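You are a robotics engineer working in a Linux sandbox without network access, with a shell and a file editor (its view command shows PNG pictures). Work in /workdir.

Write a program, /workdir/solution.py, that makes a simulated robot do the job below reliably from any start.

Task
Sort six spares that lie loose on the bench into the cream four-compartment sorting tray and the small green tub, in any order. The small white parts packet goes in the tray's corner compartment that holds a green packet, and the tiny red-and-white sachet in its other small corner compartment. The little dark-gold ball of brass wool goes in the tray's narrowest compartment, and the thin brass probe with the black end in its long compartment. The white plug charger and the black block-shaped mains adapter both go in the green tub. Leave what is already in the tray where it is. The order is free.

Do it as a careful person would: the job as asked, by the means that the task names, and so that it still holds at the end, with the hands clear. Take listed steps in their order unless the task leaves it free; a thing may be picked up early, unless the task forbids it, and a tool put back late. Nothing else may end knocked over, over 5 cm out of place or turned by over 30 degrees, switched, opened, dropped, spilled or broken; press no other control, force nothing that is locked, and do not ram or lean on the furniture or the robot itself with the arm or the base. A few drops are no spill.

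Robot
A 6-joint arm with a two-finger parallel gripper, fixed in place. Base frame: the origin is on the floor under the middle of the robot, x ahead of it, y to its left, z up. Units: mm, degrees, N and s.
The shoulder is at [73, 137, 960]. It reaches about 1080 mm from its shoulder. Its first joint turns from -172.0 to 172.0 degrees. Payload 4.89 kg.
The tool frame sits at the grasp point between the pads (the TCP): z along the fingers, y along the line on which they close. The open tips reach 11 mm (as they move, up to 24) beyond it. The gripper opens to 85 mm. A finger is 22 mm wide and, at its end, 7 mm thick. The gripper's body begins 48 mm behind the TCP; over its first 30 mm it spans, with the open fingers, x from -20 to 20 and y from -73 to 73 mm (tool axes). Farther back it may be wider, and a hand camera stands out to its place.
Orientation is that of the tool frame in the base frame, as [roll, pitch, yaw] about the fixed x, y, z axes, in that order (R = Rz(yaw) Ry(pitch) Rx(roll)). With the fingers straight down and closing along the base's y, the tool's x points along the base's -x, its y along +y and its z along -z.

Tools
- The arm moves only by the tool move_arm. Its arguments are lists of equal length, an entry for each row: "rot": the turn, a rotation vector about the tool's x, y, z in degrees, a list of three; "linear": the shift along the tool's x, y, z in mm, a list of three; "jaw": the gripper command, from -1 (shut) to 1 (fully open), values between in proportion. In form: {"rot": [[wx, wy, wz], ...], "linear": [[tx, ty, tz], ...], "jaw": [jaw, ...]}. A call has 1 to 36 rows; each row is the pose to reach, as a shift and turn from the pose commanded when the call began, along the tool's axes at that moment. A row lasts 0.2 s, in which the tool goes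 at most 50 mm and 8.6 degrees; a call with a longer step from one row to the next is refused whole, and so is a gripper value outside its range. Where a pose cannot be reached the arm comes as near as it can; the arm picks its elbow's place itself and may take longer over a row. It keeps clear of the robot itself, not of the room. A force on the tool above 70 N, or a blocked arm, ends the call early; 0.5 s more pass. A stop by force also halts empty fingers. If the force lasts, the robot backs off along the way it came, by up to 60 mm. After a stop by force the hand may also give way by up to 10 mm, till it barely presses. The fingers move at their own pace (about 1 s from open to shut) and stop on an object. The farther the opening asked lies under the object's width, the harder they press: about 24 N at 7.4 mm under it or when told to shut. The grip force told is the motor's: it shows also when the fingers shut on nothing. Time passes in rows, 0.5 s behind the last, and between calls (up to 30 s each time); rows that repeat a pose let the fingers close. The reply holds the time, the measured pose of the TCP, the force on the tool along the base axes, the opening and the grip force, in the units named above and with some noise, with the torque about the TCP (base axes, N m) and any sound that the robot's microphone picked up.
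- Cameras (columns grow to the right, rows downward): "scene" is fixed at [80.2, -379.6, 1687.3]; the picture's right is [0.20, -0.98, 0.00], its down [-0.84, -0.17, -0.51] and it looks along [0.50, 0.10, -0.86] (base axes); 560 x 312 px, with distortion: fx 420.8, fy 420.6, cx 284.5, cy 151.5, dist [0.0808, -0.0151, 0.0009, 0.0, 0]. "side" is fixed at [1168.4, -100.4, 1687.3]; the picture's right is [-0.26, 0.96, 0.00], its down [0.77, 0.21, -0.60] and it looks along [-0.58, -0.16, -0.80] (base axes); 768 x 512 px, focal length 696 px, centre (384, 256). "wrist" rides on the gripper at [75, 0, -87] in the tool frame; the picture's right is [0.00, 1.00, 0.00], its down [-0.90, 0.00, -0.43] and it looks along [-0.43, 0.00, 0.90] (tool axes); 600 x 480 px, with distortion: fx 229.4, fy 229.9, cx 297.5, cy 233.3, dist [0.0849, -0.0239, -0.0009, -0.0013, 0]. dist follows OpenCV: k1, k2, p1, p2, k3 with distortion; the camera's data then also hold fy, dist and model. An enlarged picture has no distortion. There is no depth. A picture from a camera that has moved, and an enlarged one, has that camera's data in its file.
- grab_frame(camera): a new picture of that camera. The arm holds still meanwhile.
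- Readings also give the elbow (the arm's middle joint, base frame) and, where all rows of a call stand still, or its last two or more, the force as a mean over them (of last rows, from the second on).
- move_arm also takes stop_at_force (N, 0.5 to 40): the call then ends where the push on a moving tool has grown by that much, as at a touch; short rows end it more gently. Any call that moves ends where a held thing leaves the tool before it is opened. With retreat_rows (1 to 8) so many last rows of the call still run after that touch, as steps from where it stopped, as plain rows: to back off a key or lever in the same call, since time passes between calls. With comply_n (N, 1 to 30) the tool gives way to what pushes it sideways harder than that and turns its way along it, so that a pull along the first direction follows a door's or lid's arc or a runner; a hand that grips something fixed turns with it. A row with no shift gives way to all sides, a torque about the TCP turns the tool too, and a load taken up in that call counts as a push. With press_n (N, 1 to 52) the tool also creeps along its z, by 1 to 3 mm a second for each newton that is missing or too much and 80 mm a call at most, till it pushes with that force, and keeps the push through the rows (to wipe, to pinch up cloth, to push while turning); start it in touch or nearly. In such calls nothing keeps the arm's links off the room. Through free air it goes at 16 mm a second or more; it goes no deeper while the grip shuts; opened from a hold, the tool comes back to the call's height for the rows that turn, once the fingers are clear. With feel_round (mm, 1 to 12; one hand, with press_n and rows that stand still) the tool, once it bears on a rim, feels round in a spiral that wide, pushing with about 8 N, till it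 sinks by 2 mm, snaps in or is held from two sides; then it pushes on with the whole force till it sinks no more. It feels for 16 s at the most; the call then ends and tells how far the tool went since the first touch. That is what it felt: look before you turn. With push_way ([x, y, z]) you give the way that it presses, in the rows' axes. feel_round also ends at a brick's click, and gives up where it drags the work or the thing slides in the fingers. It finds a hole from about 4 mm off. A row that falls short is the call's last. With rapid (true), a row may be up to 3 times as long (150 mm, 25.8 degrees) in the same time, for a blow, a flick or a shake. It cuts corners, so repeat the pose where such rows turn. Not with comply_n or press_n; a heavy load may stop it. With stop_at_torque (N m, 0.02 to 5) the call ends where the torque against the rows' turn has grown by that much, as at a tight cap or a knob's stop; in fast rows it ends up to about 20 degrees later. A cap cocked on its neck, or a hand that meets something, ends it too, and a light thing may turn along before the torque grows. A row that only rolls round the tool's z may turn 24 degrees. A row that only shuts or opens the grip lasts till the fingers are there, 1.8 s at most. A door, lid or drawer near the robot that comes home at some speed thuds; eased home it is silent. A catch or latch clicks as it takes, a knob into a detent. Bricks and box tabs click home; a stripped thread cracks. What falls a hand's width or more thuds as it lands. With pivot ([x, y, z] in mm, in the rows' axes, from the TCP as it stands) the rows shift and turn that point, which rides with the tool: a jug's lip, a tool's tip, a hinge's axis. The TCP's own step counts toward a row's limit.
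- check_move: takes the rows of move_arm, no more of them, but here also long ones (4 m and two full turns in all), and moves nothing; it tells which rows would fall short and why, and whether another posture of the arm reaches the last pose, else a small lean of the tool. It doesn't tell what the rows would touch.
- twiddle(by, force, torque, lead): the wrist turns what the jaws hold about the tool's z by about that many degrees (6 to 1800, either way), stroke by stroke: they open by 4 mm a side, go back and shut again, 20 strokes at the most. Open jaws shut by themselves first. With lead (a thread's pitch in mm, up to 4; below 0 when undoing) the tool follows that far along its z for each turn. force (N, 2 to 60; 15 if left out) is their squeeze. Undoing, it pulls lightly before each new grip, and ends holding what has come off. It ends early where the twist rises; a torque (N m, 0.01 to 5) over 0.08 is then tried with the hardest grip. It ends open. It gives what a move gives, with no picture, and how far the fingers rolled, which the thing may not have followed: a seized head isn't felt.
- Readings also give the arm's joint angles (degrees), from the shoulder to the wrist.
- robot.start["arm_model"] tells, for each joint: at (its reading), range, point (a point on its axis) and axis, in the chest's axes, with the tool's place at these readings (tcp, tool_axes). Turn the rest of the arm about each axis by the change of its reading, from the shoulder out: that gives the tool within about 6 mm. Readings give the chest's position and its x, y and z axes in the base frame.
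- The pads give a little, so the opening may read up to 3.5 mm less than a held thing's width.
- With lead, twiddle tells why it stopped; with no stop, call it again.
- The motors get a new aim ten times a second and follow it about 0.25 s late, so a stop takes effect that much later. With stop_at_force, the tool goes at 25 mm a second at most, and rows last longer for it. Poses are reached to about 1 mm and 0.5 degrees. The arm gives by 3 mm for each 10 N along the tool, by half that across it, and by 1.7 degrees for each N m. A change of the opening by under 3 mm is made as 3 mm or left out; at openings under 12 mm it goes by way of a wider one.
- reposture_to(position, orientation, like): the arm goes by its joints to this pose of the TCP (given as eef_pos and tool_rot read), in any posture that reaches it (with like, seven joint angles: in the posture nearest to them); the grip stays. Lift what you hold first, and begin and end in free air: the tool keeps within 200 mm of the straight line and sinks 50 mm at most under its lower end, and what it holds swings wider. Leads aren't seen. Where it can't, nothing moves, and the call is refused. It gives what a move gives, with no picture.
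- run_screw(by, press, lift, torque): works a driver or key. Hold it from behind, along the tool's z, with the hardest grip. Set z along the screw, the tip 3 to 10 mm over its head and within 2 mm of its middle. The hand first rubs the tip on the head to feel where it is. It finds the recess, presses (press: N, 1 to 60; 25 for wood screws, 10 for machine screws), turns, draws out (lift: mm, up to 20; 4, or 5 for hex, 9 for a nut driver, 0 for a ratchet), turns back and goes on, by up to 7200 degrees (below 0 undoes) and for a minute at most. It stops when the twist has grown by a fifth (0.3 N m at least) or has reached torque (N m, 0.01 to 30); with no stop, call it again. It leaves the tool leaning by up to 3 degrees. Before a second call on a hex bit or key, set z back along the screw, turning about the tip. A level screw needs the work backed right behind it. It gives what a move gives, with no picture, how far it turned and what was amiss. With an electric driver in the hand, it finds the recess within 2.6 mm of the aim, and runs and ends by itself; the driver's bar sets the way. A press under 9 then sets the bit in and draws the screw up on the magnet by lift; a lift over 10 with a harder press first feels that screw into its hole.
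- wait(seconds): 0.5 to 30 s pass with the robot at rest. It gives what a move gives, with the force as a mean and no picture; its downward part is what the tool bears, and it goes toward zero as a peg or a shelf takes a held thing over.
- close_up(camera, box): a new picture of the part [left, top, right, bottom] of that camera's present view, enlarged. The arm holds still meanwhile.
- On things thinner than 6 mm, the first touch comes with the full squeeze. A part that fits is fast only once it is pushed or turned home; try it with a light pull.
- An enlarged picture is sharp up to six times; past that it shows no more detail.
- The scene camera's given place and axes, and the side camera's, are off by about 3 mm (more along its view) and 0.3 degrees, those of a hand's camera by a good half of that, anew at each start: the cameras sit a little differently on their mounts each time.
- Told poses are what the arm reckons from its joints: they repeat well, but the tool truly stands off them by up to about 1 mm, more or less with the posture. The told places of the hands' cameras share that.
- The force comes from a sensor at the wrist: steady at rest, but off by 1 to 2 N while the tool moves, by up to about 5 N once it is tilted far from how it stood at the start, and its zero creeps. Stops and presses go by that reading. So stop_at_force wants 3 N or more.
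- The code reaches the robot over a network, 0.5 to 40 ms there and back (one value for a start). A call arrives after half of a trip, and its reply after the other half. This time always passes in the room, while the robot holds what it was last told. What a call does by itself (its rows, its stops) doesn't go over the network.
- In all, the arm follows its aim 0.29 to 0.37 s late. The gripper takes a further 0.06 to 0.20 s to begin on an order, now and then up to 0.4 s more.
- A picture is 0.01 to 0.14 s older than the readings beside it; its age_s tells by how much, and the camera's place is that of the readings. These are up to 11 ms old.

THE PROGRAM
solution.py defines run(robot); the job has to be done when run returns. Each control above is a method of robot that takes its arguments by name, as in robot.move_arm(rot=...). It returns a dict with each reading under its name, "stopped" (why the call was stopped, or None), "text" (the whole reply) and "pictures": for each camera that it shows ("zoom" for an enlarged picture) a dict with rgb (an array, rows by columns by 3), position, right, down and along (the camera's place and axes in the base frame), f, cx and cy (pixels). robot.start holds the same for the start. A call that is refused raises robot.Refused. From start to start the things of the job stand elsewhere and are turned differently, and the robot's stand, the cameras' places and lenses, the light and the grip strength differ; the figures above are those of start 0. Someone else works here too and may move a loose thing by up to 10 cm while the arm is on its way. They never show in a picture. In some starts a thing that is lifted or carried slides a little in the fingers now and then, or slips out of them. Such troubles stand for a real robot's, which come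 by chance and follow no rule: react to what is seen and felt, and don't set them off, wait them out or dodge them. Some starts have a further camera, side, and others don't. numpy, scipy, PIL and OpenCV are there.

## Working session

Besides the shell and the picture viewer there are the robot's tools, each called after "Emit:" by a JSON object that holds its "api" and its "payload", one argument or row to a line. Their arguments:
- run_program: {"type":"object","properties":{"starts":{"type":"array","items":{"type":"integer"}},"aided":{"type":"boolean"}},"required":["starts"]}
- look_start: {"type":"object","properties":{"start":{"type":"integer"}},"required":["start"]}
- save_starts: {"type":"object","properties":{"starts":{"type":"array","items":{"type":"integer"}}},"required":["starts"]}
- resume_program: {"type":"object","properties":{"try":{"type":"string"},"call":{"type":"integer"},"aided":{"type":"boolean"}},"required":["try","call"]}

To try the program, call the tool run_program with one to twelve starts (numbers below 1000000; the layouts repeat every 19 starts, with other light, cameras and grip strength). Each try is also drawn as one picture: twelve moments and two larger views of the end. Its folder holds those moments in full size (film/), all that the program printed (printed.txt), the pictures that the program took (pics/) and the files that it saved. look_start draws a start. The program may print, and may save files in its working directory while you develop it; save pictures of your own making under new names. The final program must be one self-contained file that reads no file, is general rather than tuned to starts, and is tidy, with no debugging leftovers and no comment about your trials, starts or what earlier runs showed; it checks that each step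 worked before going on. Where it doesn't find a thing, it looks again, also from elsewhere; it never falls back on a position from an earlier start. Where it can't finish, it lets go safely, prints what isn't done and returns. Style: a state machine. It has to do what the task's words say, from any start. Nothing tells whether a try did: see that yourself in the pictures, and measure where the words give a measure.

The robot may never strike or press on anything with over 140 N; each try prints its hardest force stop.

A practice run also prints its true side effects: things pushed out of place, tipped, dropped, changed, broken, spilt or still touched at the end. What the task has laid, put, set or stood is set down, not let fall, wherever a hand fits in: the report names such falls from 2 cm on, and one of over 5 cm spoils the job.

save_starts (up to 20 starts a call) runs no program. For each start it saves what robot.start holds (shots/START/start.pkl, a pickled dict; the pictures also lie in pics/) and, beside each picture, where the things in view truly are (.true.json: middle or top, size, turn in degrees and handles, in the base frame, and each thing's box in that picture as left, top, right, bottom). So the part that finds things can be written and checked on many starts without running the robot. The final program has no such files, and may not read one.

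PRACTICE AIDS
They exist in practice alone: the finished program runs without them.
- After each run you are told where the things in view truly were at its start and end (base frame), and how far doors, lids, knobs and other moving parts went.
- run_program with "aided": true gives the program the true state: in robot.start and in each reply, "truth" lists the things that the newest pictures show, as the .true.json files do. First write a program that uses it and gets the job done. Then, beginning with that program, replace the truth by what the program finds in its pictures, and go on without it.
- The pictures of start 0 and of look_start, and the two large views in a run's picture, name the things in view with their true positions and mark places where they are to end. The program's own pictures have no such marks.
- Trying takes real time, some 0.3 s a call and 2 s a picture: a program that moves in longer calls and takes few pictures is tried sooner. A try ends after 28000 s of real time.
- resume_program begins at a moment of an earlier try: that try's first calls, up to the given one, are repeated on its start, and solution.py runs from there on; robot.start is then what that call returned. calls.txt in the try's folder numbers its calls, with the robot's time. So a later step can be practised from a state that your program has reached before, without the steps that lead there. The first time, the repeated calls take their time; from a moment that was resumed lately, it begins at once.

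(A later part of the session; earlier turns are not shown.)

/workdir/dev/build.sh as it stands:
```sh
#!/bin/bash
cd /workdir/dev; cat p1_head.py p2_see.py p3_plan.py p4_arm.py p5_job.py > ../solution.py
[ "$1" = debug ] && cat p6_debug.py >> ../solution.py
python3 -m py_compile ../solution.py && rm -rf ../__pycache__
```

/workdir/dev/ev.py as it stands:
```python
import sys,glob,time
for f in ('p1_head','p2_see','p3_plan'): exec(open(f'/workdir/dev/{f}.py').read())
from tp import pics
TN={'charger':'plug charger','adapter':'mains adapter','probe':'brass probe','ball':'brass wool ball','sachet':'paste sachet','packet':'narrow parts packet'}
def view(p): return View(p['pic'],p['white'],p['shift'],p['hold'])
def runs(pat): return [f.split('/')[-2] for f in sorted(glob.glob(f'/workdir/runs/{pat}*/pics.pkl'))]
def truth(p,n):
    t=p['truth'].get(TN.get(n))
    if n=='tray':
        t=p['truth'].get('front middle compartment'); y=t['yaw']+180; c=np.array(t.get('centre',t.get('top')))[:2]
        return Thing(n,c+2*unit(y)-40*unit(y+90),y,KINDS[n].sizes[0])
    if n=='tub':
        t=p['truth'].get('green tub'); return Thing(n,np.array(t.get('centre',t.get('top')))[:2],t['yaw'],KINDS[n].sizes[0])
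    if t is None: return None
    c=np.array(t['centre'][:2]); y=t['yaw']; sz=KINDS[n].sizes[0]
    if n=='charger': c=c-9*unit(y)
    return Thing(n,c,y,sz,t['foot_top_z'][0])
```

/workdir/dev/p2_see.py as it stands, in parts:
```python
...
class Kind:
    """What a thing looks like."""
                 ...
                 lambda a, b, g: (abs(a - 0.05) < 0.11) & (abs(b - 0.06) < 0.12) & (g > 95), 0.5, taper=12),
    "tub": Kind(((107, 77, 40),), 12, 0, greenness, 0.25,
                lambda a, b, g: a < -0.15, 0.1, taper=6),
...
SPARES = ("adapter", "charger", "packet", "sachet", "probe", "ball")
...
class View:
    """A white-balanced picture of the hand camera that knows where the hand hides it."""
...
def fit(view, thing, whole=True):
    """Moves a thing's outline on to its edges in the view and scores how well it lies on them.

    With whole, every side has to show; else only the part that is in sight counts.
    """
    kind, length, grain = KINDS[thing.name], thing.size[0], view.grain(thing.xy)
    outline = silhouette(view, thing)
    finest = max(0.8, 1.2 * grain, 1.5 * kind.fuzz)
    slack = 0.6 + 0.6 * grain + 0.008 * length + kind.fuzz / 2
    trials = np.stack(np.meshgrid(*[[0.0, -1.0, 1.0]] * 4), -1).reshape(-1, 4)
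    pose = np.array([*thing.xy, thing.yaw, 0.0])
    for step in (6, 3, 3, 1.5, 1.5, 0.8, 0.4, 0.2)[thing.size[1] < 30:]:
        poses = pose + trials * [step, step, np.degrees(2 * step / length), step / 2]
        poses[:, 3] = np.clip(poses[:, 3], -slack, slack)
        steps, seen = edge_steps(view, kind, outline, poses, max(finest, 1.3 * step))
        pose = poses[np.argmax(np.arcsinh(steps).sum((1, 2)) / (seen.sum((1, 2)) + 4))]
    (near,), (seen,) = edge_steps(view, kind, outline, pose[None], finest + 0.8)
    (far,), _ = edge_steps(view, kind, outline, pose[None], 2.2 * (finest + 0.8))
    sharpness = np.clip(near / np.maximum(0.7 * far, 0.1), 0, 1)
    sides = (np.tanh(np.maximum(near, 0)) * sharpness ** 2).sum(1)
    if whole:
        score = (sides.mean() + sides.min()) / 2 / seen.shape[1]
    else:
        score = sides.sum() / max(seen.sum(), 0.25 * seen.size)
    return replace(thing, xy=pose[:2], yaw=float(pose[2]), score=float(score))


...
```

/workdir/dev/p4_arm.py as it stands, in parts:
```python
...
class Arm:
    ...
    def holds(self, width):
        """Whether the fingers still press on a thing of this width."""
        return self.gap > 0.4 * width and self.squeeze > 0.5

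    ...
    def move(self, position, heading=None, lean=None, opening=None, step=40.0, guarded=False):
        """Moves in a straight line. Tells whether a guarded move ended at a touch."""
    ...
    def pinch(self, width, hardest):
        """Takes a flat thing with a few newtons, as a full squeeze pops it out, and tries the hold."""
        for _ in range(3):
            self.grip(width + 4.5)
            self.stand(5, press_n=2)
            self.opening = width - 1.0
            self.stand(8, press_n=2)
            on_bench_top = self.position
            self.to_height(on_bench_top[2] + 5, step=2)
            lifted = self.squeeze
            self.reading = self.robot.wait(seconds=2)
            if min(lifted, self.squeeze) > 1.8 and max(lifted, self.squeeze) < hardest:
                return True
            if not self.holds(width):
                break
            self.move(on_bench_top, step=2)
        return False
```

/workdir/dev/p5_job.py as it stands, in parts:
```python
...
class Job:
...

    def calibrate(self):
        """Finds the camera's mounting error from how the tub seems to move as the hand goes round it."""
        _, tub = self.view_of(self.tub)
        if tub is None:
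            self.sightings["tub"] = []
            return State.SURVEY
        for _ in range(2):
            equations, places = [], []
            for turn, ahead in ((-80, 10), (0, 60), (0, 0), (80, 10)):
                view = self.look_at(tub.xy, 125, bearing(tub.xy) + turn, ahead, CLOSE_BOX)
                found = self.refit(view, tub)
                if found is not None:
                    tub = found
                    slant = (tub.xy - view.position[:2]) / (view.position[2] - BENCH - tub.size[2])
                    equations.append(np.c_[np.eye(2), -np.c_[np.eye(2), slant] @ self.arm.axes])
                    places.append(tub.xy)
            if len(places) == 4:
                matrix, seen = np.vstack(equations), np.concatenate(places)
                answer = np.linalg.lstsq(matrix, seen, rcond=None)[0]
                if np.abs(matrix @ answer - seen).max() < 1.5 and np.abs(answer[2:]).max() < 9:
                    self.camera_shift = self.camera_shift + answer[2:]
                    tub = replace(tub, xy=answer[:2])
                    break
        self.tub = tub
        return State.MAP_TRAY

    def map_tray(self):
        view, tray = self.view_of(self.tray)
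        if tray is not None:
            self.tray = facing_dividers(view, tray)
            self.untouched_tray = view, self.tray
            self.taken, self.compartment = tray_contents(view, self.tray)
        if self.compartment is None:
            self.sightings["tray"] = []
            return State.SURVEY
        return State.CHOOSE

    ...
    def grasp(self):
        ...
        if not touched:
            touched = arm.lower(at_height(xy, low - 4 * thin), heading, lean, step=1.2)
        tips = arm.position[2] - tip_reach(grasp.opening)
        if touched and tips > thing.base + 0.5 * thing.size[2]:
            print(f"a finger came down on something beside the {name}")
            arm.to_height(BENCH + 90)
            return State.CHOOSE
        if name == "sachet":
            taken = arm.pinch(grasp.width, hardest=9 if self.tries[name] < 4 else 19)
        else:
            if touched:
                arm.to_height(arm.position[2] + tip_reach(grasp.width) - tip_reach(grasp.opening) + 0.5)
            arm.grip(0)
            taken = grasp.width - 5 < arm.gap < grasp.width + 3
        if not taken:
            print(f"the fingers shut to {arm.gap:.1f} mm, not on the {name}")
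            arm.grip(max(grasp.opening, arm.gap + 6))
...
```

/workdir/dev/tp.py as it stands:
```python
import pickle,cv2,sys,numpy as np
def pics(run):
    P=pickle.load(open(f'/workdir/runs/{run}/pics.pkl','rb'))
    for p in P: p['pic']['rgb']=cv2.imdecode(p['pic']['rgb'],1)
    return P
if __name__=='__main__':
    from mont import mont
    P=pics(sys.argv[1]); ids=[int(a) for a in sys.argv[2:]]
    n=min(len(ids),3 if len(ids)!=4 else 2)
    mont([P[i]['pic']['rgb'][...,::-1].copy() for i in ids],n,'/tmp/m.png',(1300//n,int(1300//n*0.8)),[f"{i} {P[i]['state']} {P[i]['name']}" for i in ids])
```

```bash
cd /workdir/dev; python3 - <<'E'
s=open('p2_see.py').read()
s=s.replace('''    slack = 0.6 + 0.6 * grain + 0.008 * length + kind.fuzz / 2
''','''    slack = 0.6 + 0.6 * grain + 0.008 * length + kind.fuzz / 2 + (0 if thing.name in SPARES else 3)
''')
s=s.replace('"tub": Kind(((107, 77, 40),)','"tub": Kind(((108, 78, 40),)')
open('p2_see.py','w').write(s)
s=open('p5_job.py').read()
s=s.replace("np.abs(answer[2:]).max() < 9","np.abs(answer[2:]).max() < 13")
open('p5_job.py','w').write(s)
E
OMP_NUM_THREADS=1 python3 - <<'E'
from ev import *
rng=np.random.default_rng(0)
for r in runs('013')+runs('010'):
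    P=pics(r); o=[]
    for name,st in (('tub','calibrate'),('tray','map_tray')):
        I=[k for k,p in enumerate(P) if p['state']==st]
        if not I: continue
        p=P[I[0]]; t=truth(p,name)
        for dz in (-12,-8,-4,0,4,8):
            v=View(p['pic'],p['white'],np.array([0,0,dz]),False); f=fit(v,replace(t,xy=t.xy+rng.normal(0,4,2),yaw=t.yaw+rng.normal(0,1.5)),False); o.append('%.2f/%.0f'%(f.score,np.linalg.norm(f.xy-t.xy)))
        o.append('|')
    print(r,*o)
E
grep -n "sachet" -A0 ../runs/013_start8/trace.txt | head -0; awk '/^GRASP sachet/,/^(CHOOSE|CARRY)/' ../runs/013_start8/trace.txt | cut -c1-130 | grep -v "mv3 \|G \["
```

```text
013_start10 0.99/2 0.99/2 0.99/2 0.99/2 0.99/3 0.99/3 | 0.66/2 0.89/3 0.89/3 0.89/3 0.89/3 0.88/3 |
013_start11 0.99/0 0.99/1 0.99/1 0.99/2 0.99/2 0.99/3 | 0.88/1 0.89/1 0.89/2 0.88/3 0.88/3 0.88/4 |
013_start12 0.99/2 0.99/1 0.99/1 0.99/1 0.99/1 0.99/1 | 0.88/1 0.88/1 0.88/1 0.87/1 0.87/2 0.87/2 |
013_start13 0.82/2 0.99/1 0.99/1 0.99/1 0.99/1 0.99/1 | 0.89/2 0.88/2 0.87/1 0.87/1 0.87/1 0.86/1 |
013_start6 0.81/4 0.99/2 0.99/2 0.99/2 0.99/1 0.99/1 | 0.73/4 0.88/3 0.88/2 0.88/2 0.87/1 0.87/1 |
013_start7 0.99/2 0.99/2 0.99/1 0.99/1 0.99/1 0.99/1 |
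013_start8 0.99/1 0.99/1 0.99/1 0.99/1 0.99/2 0.99/2 | 0.93/2 0.92/2 0.92/2 0.92/3 0.92/4 0.92/4 |
013_start9 0.99/2 0.99/2 0.99/2 0.99/1 0.99/2 0.98/2 |
010_start0 0.99/2 0.99/2 0.99/2 0.99/2 0.99/2 0.99/2 | 0.67/6 0.88/2 0.88/2 0.88/2 0.88/2 0.88/3 |
010_start1 0.81/2 0.99/2 0.99/2 0.99/2 0.99/2 0.79/1 | 0.88/2 0.88/2 0.88/2 0.88/3 0.87/3 0.87/4 |
010_start2 0.99/0 0.99/0 0.99/1 0.99/1 0.99/2 0.99/2 | 0.90/1 0.56/2 0.90/1 0.90/2 0.89/2 0.89/3 |
010_start3 0.99/2 0.99/2 0.99/1 0.99/1 0.99/0 0.99/0 | 0.90/2 0.89/2 0.89/2 0.89/1 0.89/1 0.89/1 |
010_start4 0.96/2 0.99/1 0.99/1 0.99/0 0.99/0 0.99/1 | 0.93/2 0.94/2 0.94/1 0.94/1 0.94/2 0.93/3 |
010_start5 0.85/2 0.99/2 0.99/2 0.99/3 0.99/3 0.99/3 | 0.76/1 0.88/2 0.83/2 0.87/3 0.86/3 0.85/4 |
GRASP sachet
  117 t179 mv5P [642.2, -223.6, 774.2] g20.4/0.0N F[-0.4, 0.5, 0.5]  
  118 t182 mv8P [642.4, -223.8, 774.4] g16.0/0.6N F[-1.1, 0.9, 2.8]  
  119 t183 mv4 [642.3, -223.7, 778.2] g16.0/0.7N F[-0.5, 0.5, -0.2]  
  120 wait g16.0/0.5N
!! the fingers shut to 16.0 mm, not on the sachet
CHOOSE sachet
GRASP sachet
  129 t201 mv5P [643.4, -223.8, 774.1] g20.9/0.1N F[-0.9, 0.2, 1.8]  
  130 t204 mv8P [643.2, -223.7, 774.2] g15.5/1.4N F[-0.6, 0.4, 2.7]  
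  131 t205 mv4 [643.1, -223.8, 778.9] g15.5/1.7N F[-0.7, -0.1, -0.6]  
  132 wait g15.5/0.5N
!! the fingers shut to 15.5 mm, not on the sachet
CHOOSE sachet
GRASP sachet
  187 t295 mv5P [645.6, -225.8, 774.2] g20.9/0.4N F[0.3, -0.3, 1.8]  
  188 t298 mv8P [645.4, -225.7, 774.3] g15.5/9.4N F[-0.5, 0.1, 0.2]  
  189 t299 mv4 [645.3, -225.7, 779.0] g15.5/9.0N F[-0.6, 0.2, -0.7]  
  190 wait g15.5/9.3N
  191 t303 mv4 [645.3, -225.8, 774.3] g15.5/8.8N F[-0.6, 0.8, -0.1]  
  193 t306 mv5P [645.3, -225.8, 774.2] g20.0/0.1N F[-1.3, 1.1, 2.3]  
  194 t309 mv8P [645.4, -225.9, 774.3] g15.5/10.3N F[-0.9, 1.3, 2.6]  
  195 t311 mv4 [646.1, -226.3, 778.1] g15.5/10.1N F[-0.8, 0.7, -0.9]  
  196 wait g15.5/10.1N
  199 t318 mv5P [645.0, -225.6, 774.0] g20.0/0.0N F[-1.3, 0.7, 2.5]  
  200 t320 mv8P [645.1, -225.6, 774.1] g16.0/1.9N F[-1.1, 0.7, 2.6]  
  201 t322 mv4 [645.0, -225.6, 778.9] g16.0/1.8N F[-0.7, 0.7, -0.5]  
  202 wait g16.0/1.6N
  203 t326 mv4 [645.0, -225.5, 774.2] g16.0/2.1N F[-0.8, 0.5, 1.4]  
!! the fingers shut to 16.0 mm, not on the sachet
CHOOSE sachet
GRASP sachet
  212 t341 mv5P [646.1, -225.9, 774.1] g20.9/0.6N F[0.0, -0.4, 2.0]  
  213 t344 mv8P [646.0, -225.9, 774.3] g15.5/8.7N F[-0.9, 0.1, 2.9]  
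  214 t345 mv4 [645.9, -225.7, 778.9] g15.5/8.8N F[0.2, 0.4, -0.7]  
  215 wait g15.5/8.7N
=> along 0 open 32 cross False cost 0.1 mid [ 0.1  0.  26.3] [cpu 0.0]
CARRY sachet
```

```bash
cd /workdir; grep -n -B14 -A22 "Slipped" runs/013_start6/trace.txt | cut -c1-200;  grep -n -B14 -A16 "Slipped" runs/013_start10/trace.txt | cut -c1-200; grep -h -A3 "^AIM" runs/013_start*/trace.txt | grep -c "pic"; grep -c "^AIM" runs/013_start*/trace.txt; grep -h "^=> mid" runs/013_start*/trace.txt | cut -c1-30 | tr '\n' ' '
```

```text
45-CHOOSE None
46-LOOK adapter
47-  39 t61 mv14 [556.7, -32.5, 839.9] g85.2/0.1N F[-0.1, -0.3, -0.4]  
48-  40 pic 14
49-=> ['adapter(521.1,-23.8,y169,h26,b750,s1.00)'] true [521.0, -25.0, 763.0] 169.0 [cpu 0.4]
50-GRASP adapter
51-  41 t62 mv2 [521.1, -24.1, 825.8] g51.2/0.0N F[-0.1, 0.4, -0.5]  
52-  42 t65 mv13G [521.1, -23.5, 785.0] g51.2/0.0N F[-0.2, 0.0, 0.0]  
53-  43 t67 mv5G [521.2, -23.5, 780.7] g51.2/0.0N F[-0.4, -0.2, -0.4]  
54-  44 t68 mv3 [521.2, -23.5, 780.8] g34.8/26.0N F[-0.3, 0.1, 0.3]  
55-=> along 0 open 51 cross False cost 0.0 mid [-0.  -0.  17.8] [cpu 0.0]
56-CARRY adapter
57-  45 t70 mv4 [521.0, -23.3, 830.1] g34.8/25.5N F[-0.7, -0.3, -1.2] inhand [ 0.  0. 18.] tilt 0  
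58-  46 t72 mv9 [716.1, -27.9, 829.4] g0.0/18.8N F[-0.5, 0.5, -0.6] inhand [ 61. -26.  67.] tilt 0 stopped in row 7: the held thing left the tool; the commanded pose is now the measured one 
59:!! CARRY: Slipped 
60-RECOVER adapter
61-  47 t73 mv2 [716.3, -27.9, 829.5] g0.0/20.8N F[-0.9, 0.4, -0.5] inhand [ 61. -26.  67.] tilt 0  
62-  48 t74 mv3 [716.3, -27.9, 829.5] g6.0/0.0N F[-0.5, 0.2, -0.7]  
63-  49 t76 mv3 [716.4, -27.9, 850.2] g6.0/0.1N F[0.8, 0.8, -0.8]  
64-CHOOSE adapter
65-SEARCH adapter
66-  50 t78 mv8 [742.8, 26.9, 969.5] g84.8/0.0N F[-0.7, 0.1, -0.5]  
67-  51 pic 15
68-=> ['adapter(652.1,-8.2,y16,h26,b750,s0.97)'] true [653.0, -8.0, 763.0] -164.0 [cpu 0.2]
69-CHOOSE adapter
70-LOOK adapter
71-  52 t80 mv5 [690.5, 2.9, 842.6] g84.8/0.2N F[-0.1, -0.2, 0.1]  
72-  53 pic 16
73-=> ['adapter(652.7,-7.6,y16,h26,b750,s0.99)'] true [653.0, -8.0, 763.0] -164.0 [cpu 0.5]
74-GRASP adapter
75-  54 t81 mv3 [653.5, -7.9, 824.8] g50.8/0.1N F[-0.2, 0.3, 0.1]  
76-  55 t85 mv13G [652.5, -8.0, 785.6] g50.8/0.0N F[-0.2, 0.2, -0.3]  
77-  56 t86 mv6G [652.5, -8.1, 780.6] g50.8/0.0N F[-0.4, -0.2, -0.5]  
78-  57 t88 mv3 [652.5, -7.8, 780.8] g34.8/25.6N F[-0.6, -0.1, 0.0]  
79-=> along 0 open 51 cross False cost 0.1 mid [-0.2  0.  17.8] [cpu 0.0]
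80-CARRY adapter
81-  58 t90 mv4 [652.2, -7.8, 829.7] g34.8/26.0N F[-0.1, 0.1, -1.7] inhand [ 0. -0. 18.] tilt 0  
216-  152 t241 mv14 [627.5, -128.8, 842.1] g85.2/0.0N F[0.6, -0.2, 0.4]  
217-  153 pic 29
218-=> ['probe(598.8,-156.5,y154,h8,b750,s1.00)'] true [593.0, -155.0, 754.0] -116.0 [cpu 0.7]
219-GRASP probe
220-  154 t245 mv12 [598.4, -156.5, 825.0] g24.4/0.1N F[0.6, 0.4, 0.2]  
221-  155 t248 mv14G [598.4, -156.3, 779.4] g24.4/0.1N F[0.4, -0.5, 0.3]  
222-  156 t250 mv9G [599.0, -156.4, 774.1] g24.4/0.4N F[0.3, 0.1, 0.7] stopped in row 8: the force on the tool changed by as much as was asked; the commanded pose now lies on the ro 
223-  157 t251 mv2 [598.9, -156.4, 774.1] g24.4/0.0N F[0.3, 0.1, 0.8]  
224-  158 t253 mv3 [599.0, -156.4, 774.9] g7.2/22.9N F[0.4, 0.3, 0.5]  
225-=> along 0 open 24 cross False cost 0.0 mid [ 0.2 -0.  20.9] [cpu 0.0]
226-CARRY probe
227-  159 check every row is in reach
228-  160 t255 mv3 [598.9, -156.4, 812.1] g7.2/22.5N F[0.7, 0.0, -0.1] inhand [ 6. -0. 21.] tilt 90  
229-  161 t257 mv8 [602.9, -359.3, 812.5] g0.0/16.5N F[0.5, 0.1, 0.6] inhand [-2. 84. 59.] tilt 90 stopped in row 8: the held thing left the tool; the commanded pose is now the measured one 
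230:!! CARRY: Slipped 
231-RECOVER probe
232-  162 t258 mv2 [602.9, -359.2, 812.5] g0.0/16.4N F[0.7, 0.3, 0.7] inhand [-2. 84. 59.] tilt 90  
233-  163 t259 mv3 [602.9, -359.1, 812.5] g6.0/0.0N F[0.5, 0.0, 0.5]  
234-  164 t261 mv4 [602.8, -359.1, 850.1] g6.0/0.1N F[0.6, 0.1, 0.1]  
235-CHOOSE probe
236-SEARCH probe
237-  165 t263 mv6 [652.6, -324.6, 970.5] g85.2/0.1N F[0.6, 0.3, 0.1]  
238-  166 pic 30
239-=> ['probe(602.6,-274.8,y172,h8,b750,s1.00)'] true [596.0, -275.0, 754.0] -98.0 [cpu 0.6]
240-CHOOSE probe
241-LOOK ball
242-  167 t265 mv6 [543.0, -403.3, 841.8] g85.2/0.0N F[0.3, 0.3, 0.4]  
243-  168 pic 31
244-=> ['ball(510.0,-381.1,y21,h21,b750,s1.00)'] true [509.0, -382.0, 760.0] -97.0 [cpu 0.3]
245-GRASP ball
246-  169 t267 mv3 [510.3, -381.1, 824.9] g37.6/0.0N F[0.7, 0.4, 0.3]  
36
runs/013_start10/trace.txt:6
runs/013_start11/trace.txt:6
runs/013_start12/trace.txt:6
runs/013_start13/trace.txt:6
runs/013_start6/trace.txt:6
runs/013_start7/trace.txt:0
runs/013_start8/trace.txt:6
runs/013_start9/trace.txt:0
=> mid [ 0.1  0.  18. ] [cpu 0 => mid [-0.  -0.  18.4] [cpu 0 => mid [-0.1  0.  17.1] [cpu 0 => mid [-0.3  0.  25.6] [cpu 0 => mid [-0.1  0.  15.6] [cpu 0 => mid [-0.5  0.  21.2] [cpu 0 => mid [-0.   0.  18.1] [cpu 0 => mid [-0.2 -0.  18.5] [cpu 0 => mid [ 0.1 -0.  17.4] [cpu 0 => mid [ 0.2  0.  25. ] [cpu 0 => mid [ 0.6 -0.  20.8] [cpu 0 => mid [ 0.   0.  15.7] [cpu 0 => mid [ 0.7 -0.  17.3] [cpu 0 => mid [-0.4  0.  19.3] [cpu 0 => mid [ 0.3 -0.  17.4] [cpu 0 => mid [ 0.   0.  26.4] [cpu 0 => mid [-9.4  0.  21.4] [cpu 0 => mid [-0.   0.  16.1] [cpu 0 => mid [-0.   0.  17.4] [cpu 0 => mid [-0.1 -0.  18.4] [cpu 0 => mid [-0.2  0.  18. ] [cpu 0 => mid [-0.5 -0.  26.6] [cpu 0 => mid [-0.3  0.  20.9] [cpu 0 => mid [-0.2 -0.  15.4] [cpu 0 => mid [-0.2  0.  17.8] [cpu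 0 => mid [-0.1  0.  19.1] [cpu 0 => mid [-0.3  0.  16.8] [cpu 0 => mid [ 0.3 -0.  26.1] [cpu 0 => mid [ 0.3  0.  20.6] [cpu 0 => mid [ 0.6  0.  16.3] [cpu 0 => mid [ 0.2 -0.  17.9] [cpu 0 => mid [-0.1 -0.  18.3] [cpu 0 => mid [-0.2  0.  17.4] [cpu 0 => mid [-0.7  0.  20.9] [cpu 0 => mid [ 0.1 -0.  15.2] [cpu 0 => mid [ 0.1  0.  26.3] [cpu 0 
```

```bash
cd /workdir; grep -n -B32 -A22 "mid \[-9.4" runs/013_start12/trace.txt | cut -c1-200
```

```text
186-  130 pic 21
187-=> sachet(765.0,-349.9,y43,h5,b752,s0.97) true [764.0, -351.0, 755.0] 43.0 t0; tub(849.5,0.6,y45,h40,b750,s0.99) tray(757.8,-425.7,y36,h25,b750,s0.87) [cpu 0.4]
188-CHOOSE sachet
189-LOOK probe
190-  131 check every row is in reach
191-  132 t209 mv10 [760.0, -136.3, 841.4] g85.0/0.0N F[-0.4, -0.7, 0.5]  
192-  133 pic 22
193-=> ['probe(730.2,-106.9,y135,h8,b750,s1.00)'] true [726.0, -103.0, 754.0] -135.0 [cpu 0.2]
194-GRASP probe
195-  134 t211 mv3 [730.6, -106.8, 825.0] g24.6/0.0N F[0.1, -0.9, 0.3]  
196-  135 t214 mv14G [730.7, -106.7, 779.2] g24.6/0.1N F[-1.1, -1.1, -0.1]  
197-  136 t216 mv9G [729.7, -106.5, 774.5] g24.6/0.2N F[-0.6, -1.0, 0.4] stopped in row 8: the force on the tool changed by as much as was asked; the commanded pose now lies on the ro 
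198-  137 t217 mv2 [729.7, -106.5, 774.5] g24.6/0.0N F[-0.8, -1.0, 0.1]  
199-  138 t219 mv3 [730.4, -106.9, 774.8] g0.0/30.0N F[-0.1, -1.2, 0.0]  
200-!! the fingers shut to 0.0 mm, not on the probe
201-  139 t221 mv3 [730.4, -106.9, 774.9] g24.2/0.0N F[0.1, -1.2, 0.0]  
202-  140 t222 mv3 [730.5, -106.9, 840.0] g24.2/0.1N F[-0.3, -0.8, 0.3]  
203-CHOOSE probe
204-LOOK probe
205-  141 check every row is in reach
206-  142 t223 mv2 [758.3, -135.1, 842.2] g85.0/0.0N F[-0.4, -0.8, -0.1]  
207-  143 pic 23
208-  144 check every row is in reach
209-  145 t225 mv4 [768.2, -27.5, 842.0] g85.0/0.0N F[-0.4, -0.7, 0.3]  
210-  146 pic 24
211-=> ['probe(756.7,-14.5,y130,h8,b750,s1.00)'] true [752.0, -10.0, 754.0] -141.0 [cpu 0.5]
212-GRASP probe
213-  147 t227 mv2 [750.9, -7.1, 825.1] g24.6/0.0N F[0.0, -0.9, 0.4]  
214-  148 t230 mv14G [750.5, -7.7, 779.4] g24.6/0.0N F[-0.2, -0.7, 0.4]  
215-  149 t232 mv9G [750.3, -7.8, 774.5] g24.6/0.1N F[-0.5, -1.3, 0.5] stopped in row 7: the force on the tool changed by as much as was asked; the commanded pose now lies on the ro 
216-  150 t233 mv2 [750.3, -7.8, 774.5] g24.6/0.0N F[-0.5, -1.2, 0.7]  
217-  151 t235 mv3 [750.3, -7.7, 775.4] g7.0/43.0N F[-0.4, -1.4, 0.7]  
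218:=> along 10 open 24 cross False cost 0.9 mid [-9.4  0.  21.4] [cpu 0.0]
219-CARRY probe
220-  152 check every row is in reach
221-  153 t237 mv4 [750.7, -7.4, 824.6] g7.0/43.1N F[0.0, -0.7, -0.6] inhand [-3. -1. 22.] tilt 90  
222-  154 t240 mv13 [639.6, -322.4, 824.4] g7.0/42.9N F[-0.5, -0.8, -0.4] inhand [-4. -0. 22.] tilt 89  
223-  155 t242 mv8 [757.7, -484.7, 813.4] g7.0/42.8N F[-0.3, -0.6, 0.1] inhand [-3. -1. 22.] tilt 89  
224-=> [[751.9, -491.3], -128.9, [0.0, -0.0], 752.0] [cpu 0.3]
225-AIM probe
226-  156 pic 25
227:=> mid [-9.4  0.  21.4] [cpu 0.1]
228-SET_DOWN probe
229-  157 t244 mv2 [758.1, -483.5, 810.2] g7.0/43.0N F[-0.9, -1.2, 0.5] inhand [-3. -0. 22.] tilt 89  
230-  158 t244 mv2 [757.9, -484.5, 808.9] g7.0/43.2N F[-0.1, -0.9, 0.0] inhand [-4. -1. 23.] tilt 89  
231-  159 t247 mv9G [757.4, -483.8, 785.0] g7.0/43.0N F[-0.5, -0.8, -0.1] inhand [-3. -0. 22.] tilt 89  
232-  160 t249 mv13G [757.6, -483.8, 781.0] g7.0/42.7N F[-0.2, -0.9, 0.4] inhand [-3. -1. 22.] tilt 89 stopped in row 9: the force on the tool changed by as much as was asked; the commanded pose now l
233-  161 t251 mv9G [757.6, -483.8, 780.6] g7.0/42.7N F[-0.3, -0.7, 0.0] inhand [-3. -1. 23.] tilt 89 stopped in row 4: the force on the tool changed by as much as was asked; the commanded pose now li
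234-  162 t252 mv3 [757.5, -483.8, 780.6] g14.4/0.0N F[0.0, -0.8, 0.1] inhand [-3. -1. 24.] tilt 92  
235-  163 t254 mv7 [758.2, -483.1, 825.9] g14.4/0.0N F[-0.6, -1.1, 0.0]  
236-CHECK probe
237-  164 check every row is in reach
238-  165 t255 mv2 [758.0, -483.4, 839.8] g14.4/0.2N F[-0.3, -0.9, -0.8]  
239-  166 t258 mv12 [781.9, -458.8, 949.7] g85.0/0.1N F[-0.3, -1.2, 0.1]  
240-  167 pic 26
241-=> probe(752.5,-492.4,y51,h8,b752,s0.94) true [755.0, -486.0, 757.0] 136.0 t92; tub(849.5,0.6,y45,h40,b750,s0.99) tray(758.0,-426.1,y36,h25,b750,s0.87) [cpu 0.4]
242-CHOOSE probe
243-LOOK ball
244-  168 t262 mv12 [516.6, -126.4, 841.8] g85.0/0.0N F[-0.1, -1.2, -0.1]  
245-  169 pic 27
246-=> ['ball(481.3,-116.9,y-15,h21,b750,s1.00)'] true [480.0, -117.0, 760.0] -56.0 [cpu 0.1]
247-GRASP ball
248-  170 t263 mv3 [481.5, -117.0, 825.1] g36.7/0.1N F[0.2, -1.0, 0.5]  
249-  171 t267 mv14G [480.9, -116.7, 780.9] g36.7/0.1N F[0.6, -1.0, 0.5]  
```

View /workdir/runs/013_start12/film.png

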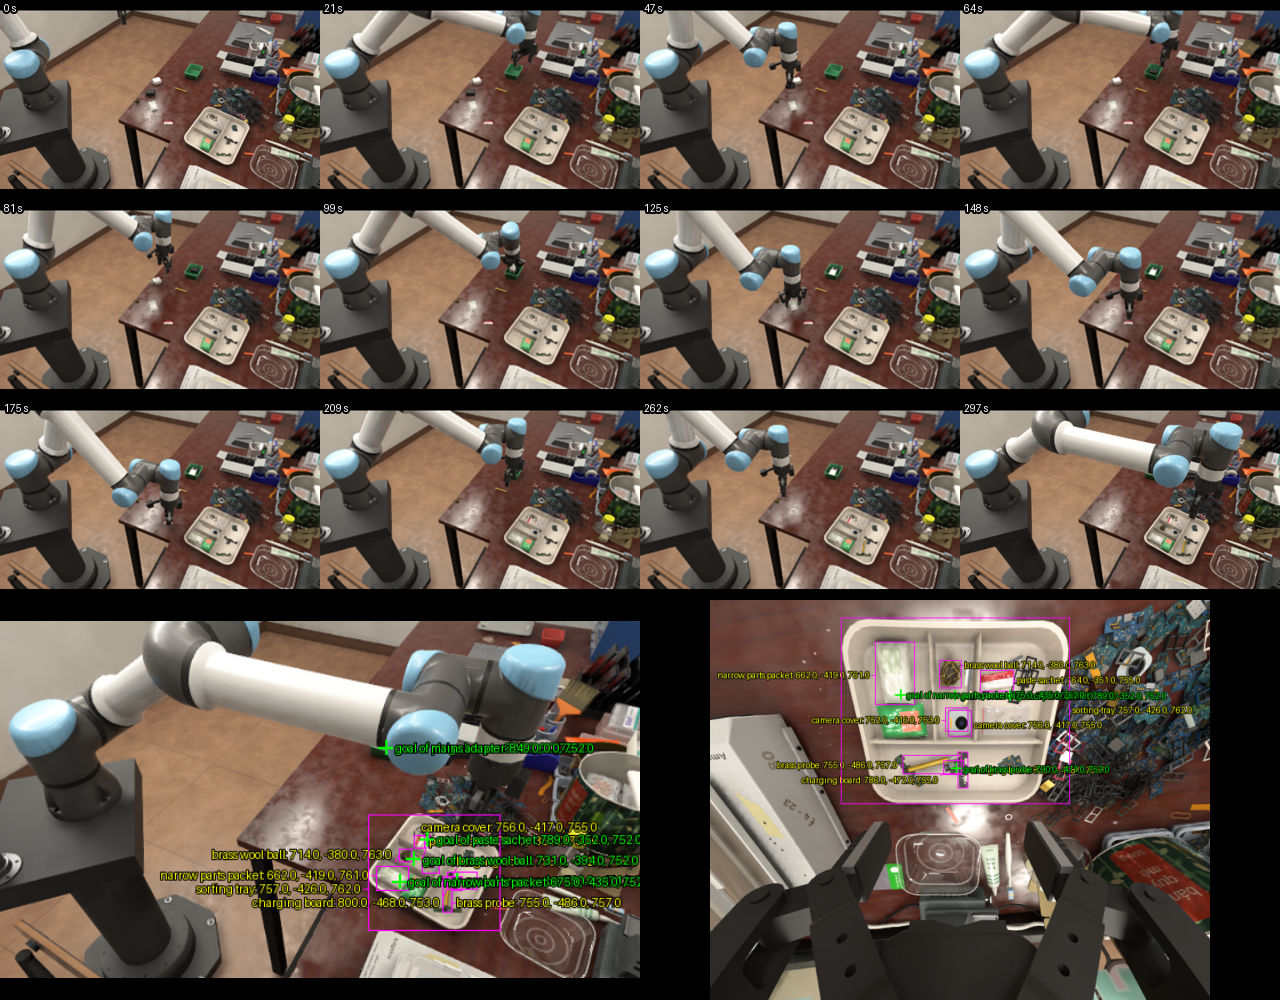

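```bash
cd /workdir/dev; python3 - <<'E'
s=open('p4_arm.py').read()
s=s.replace('''            if not self.holds(width):
                break
            self.move(on_bench_top, step=2)
''','''            if self.gap < self.opening + 0.3 and not self.holds(width):
                break
            self.move(on_bench_top, step=2)
''')
open('p4_arm.py','w').write(s)
s=open('p5_job.py').read()
s=s.replace("hardest=9 if self.tries[name] < 4 else 19","hardest=12 if self.tries[name] < 4 else 19")
open('p5_job.py','w').write(s)
E
./build.sh debug
```

```text
(no output)
```

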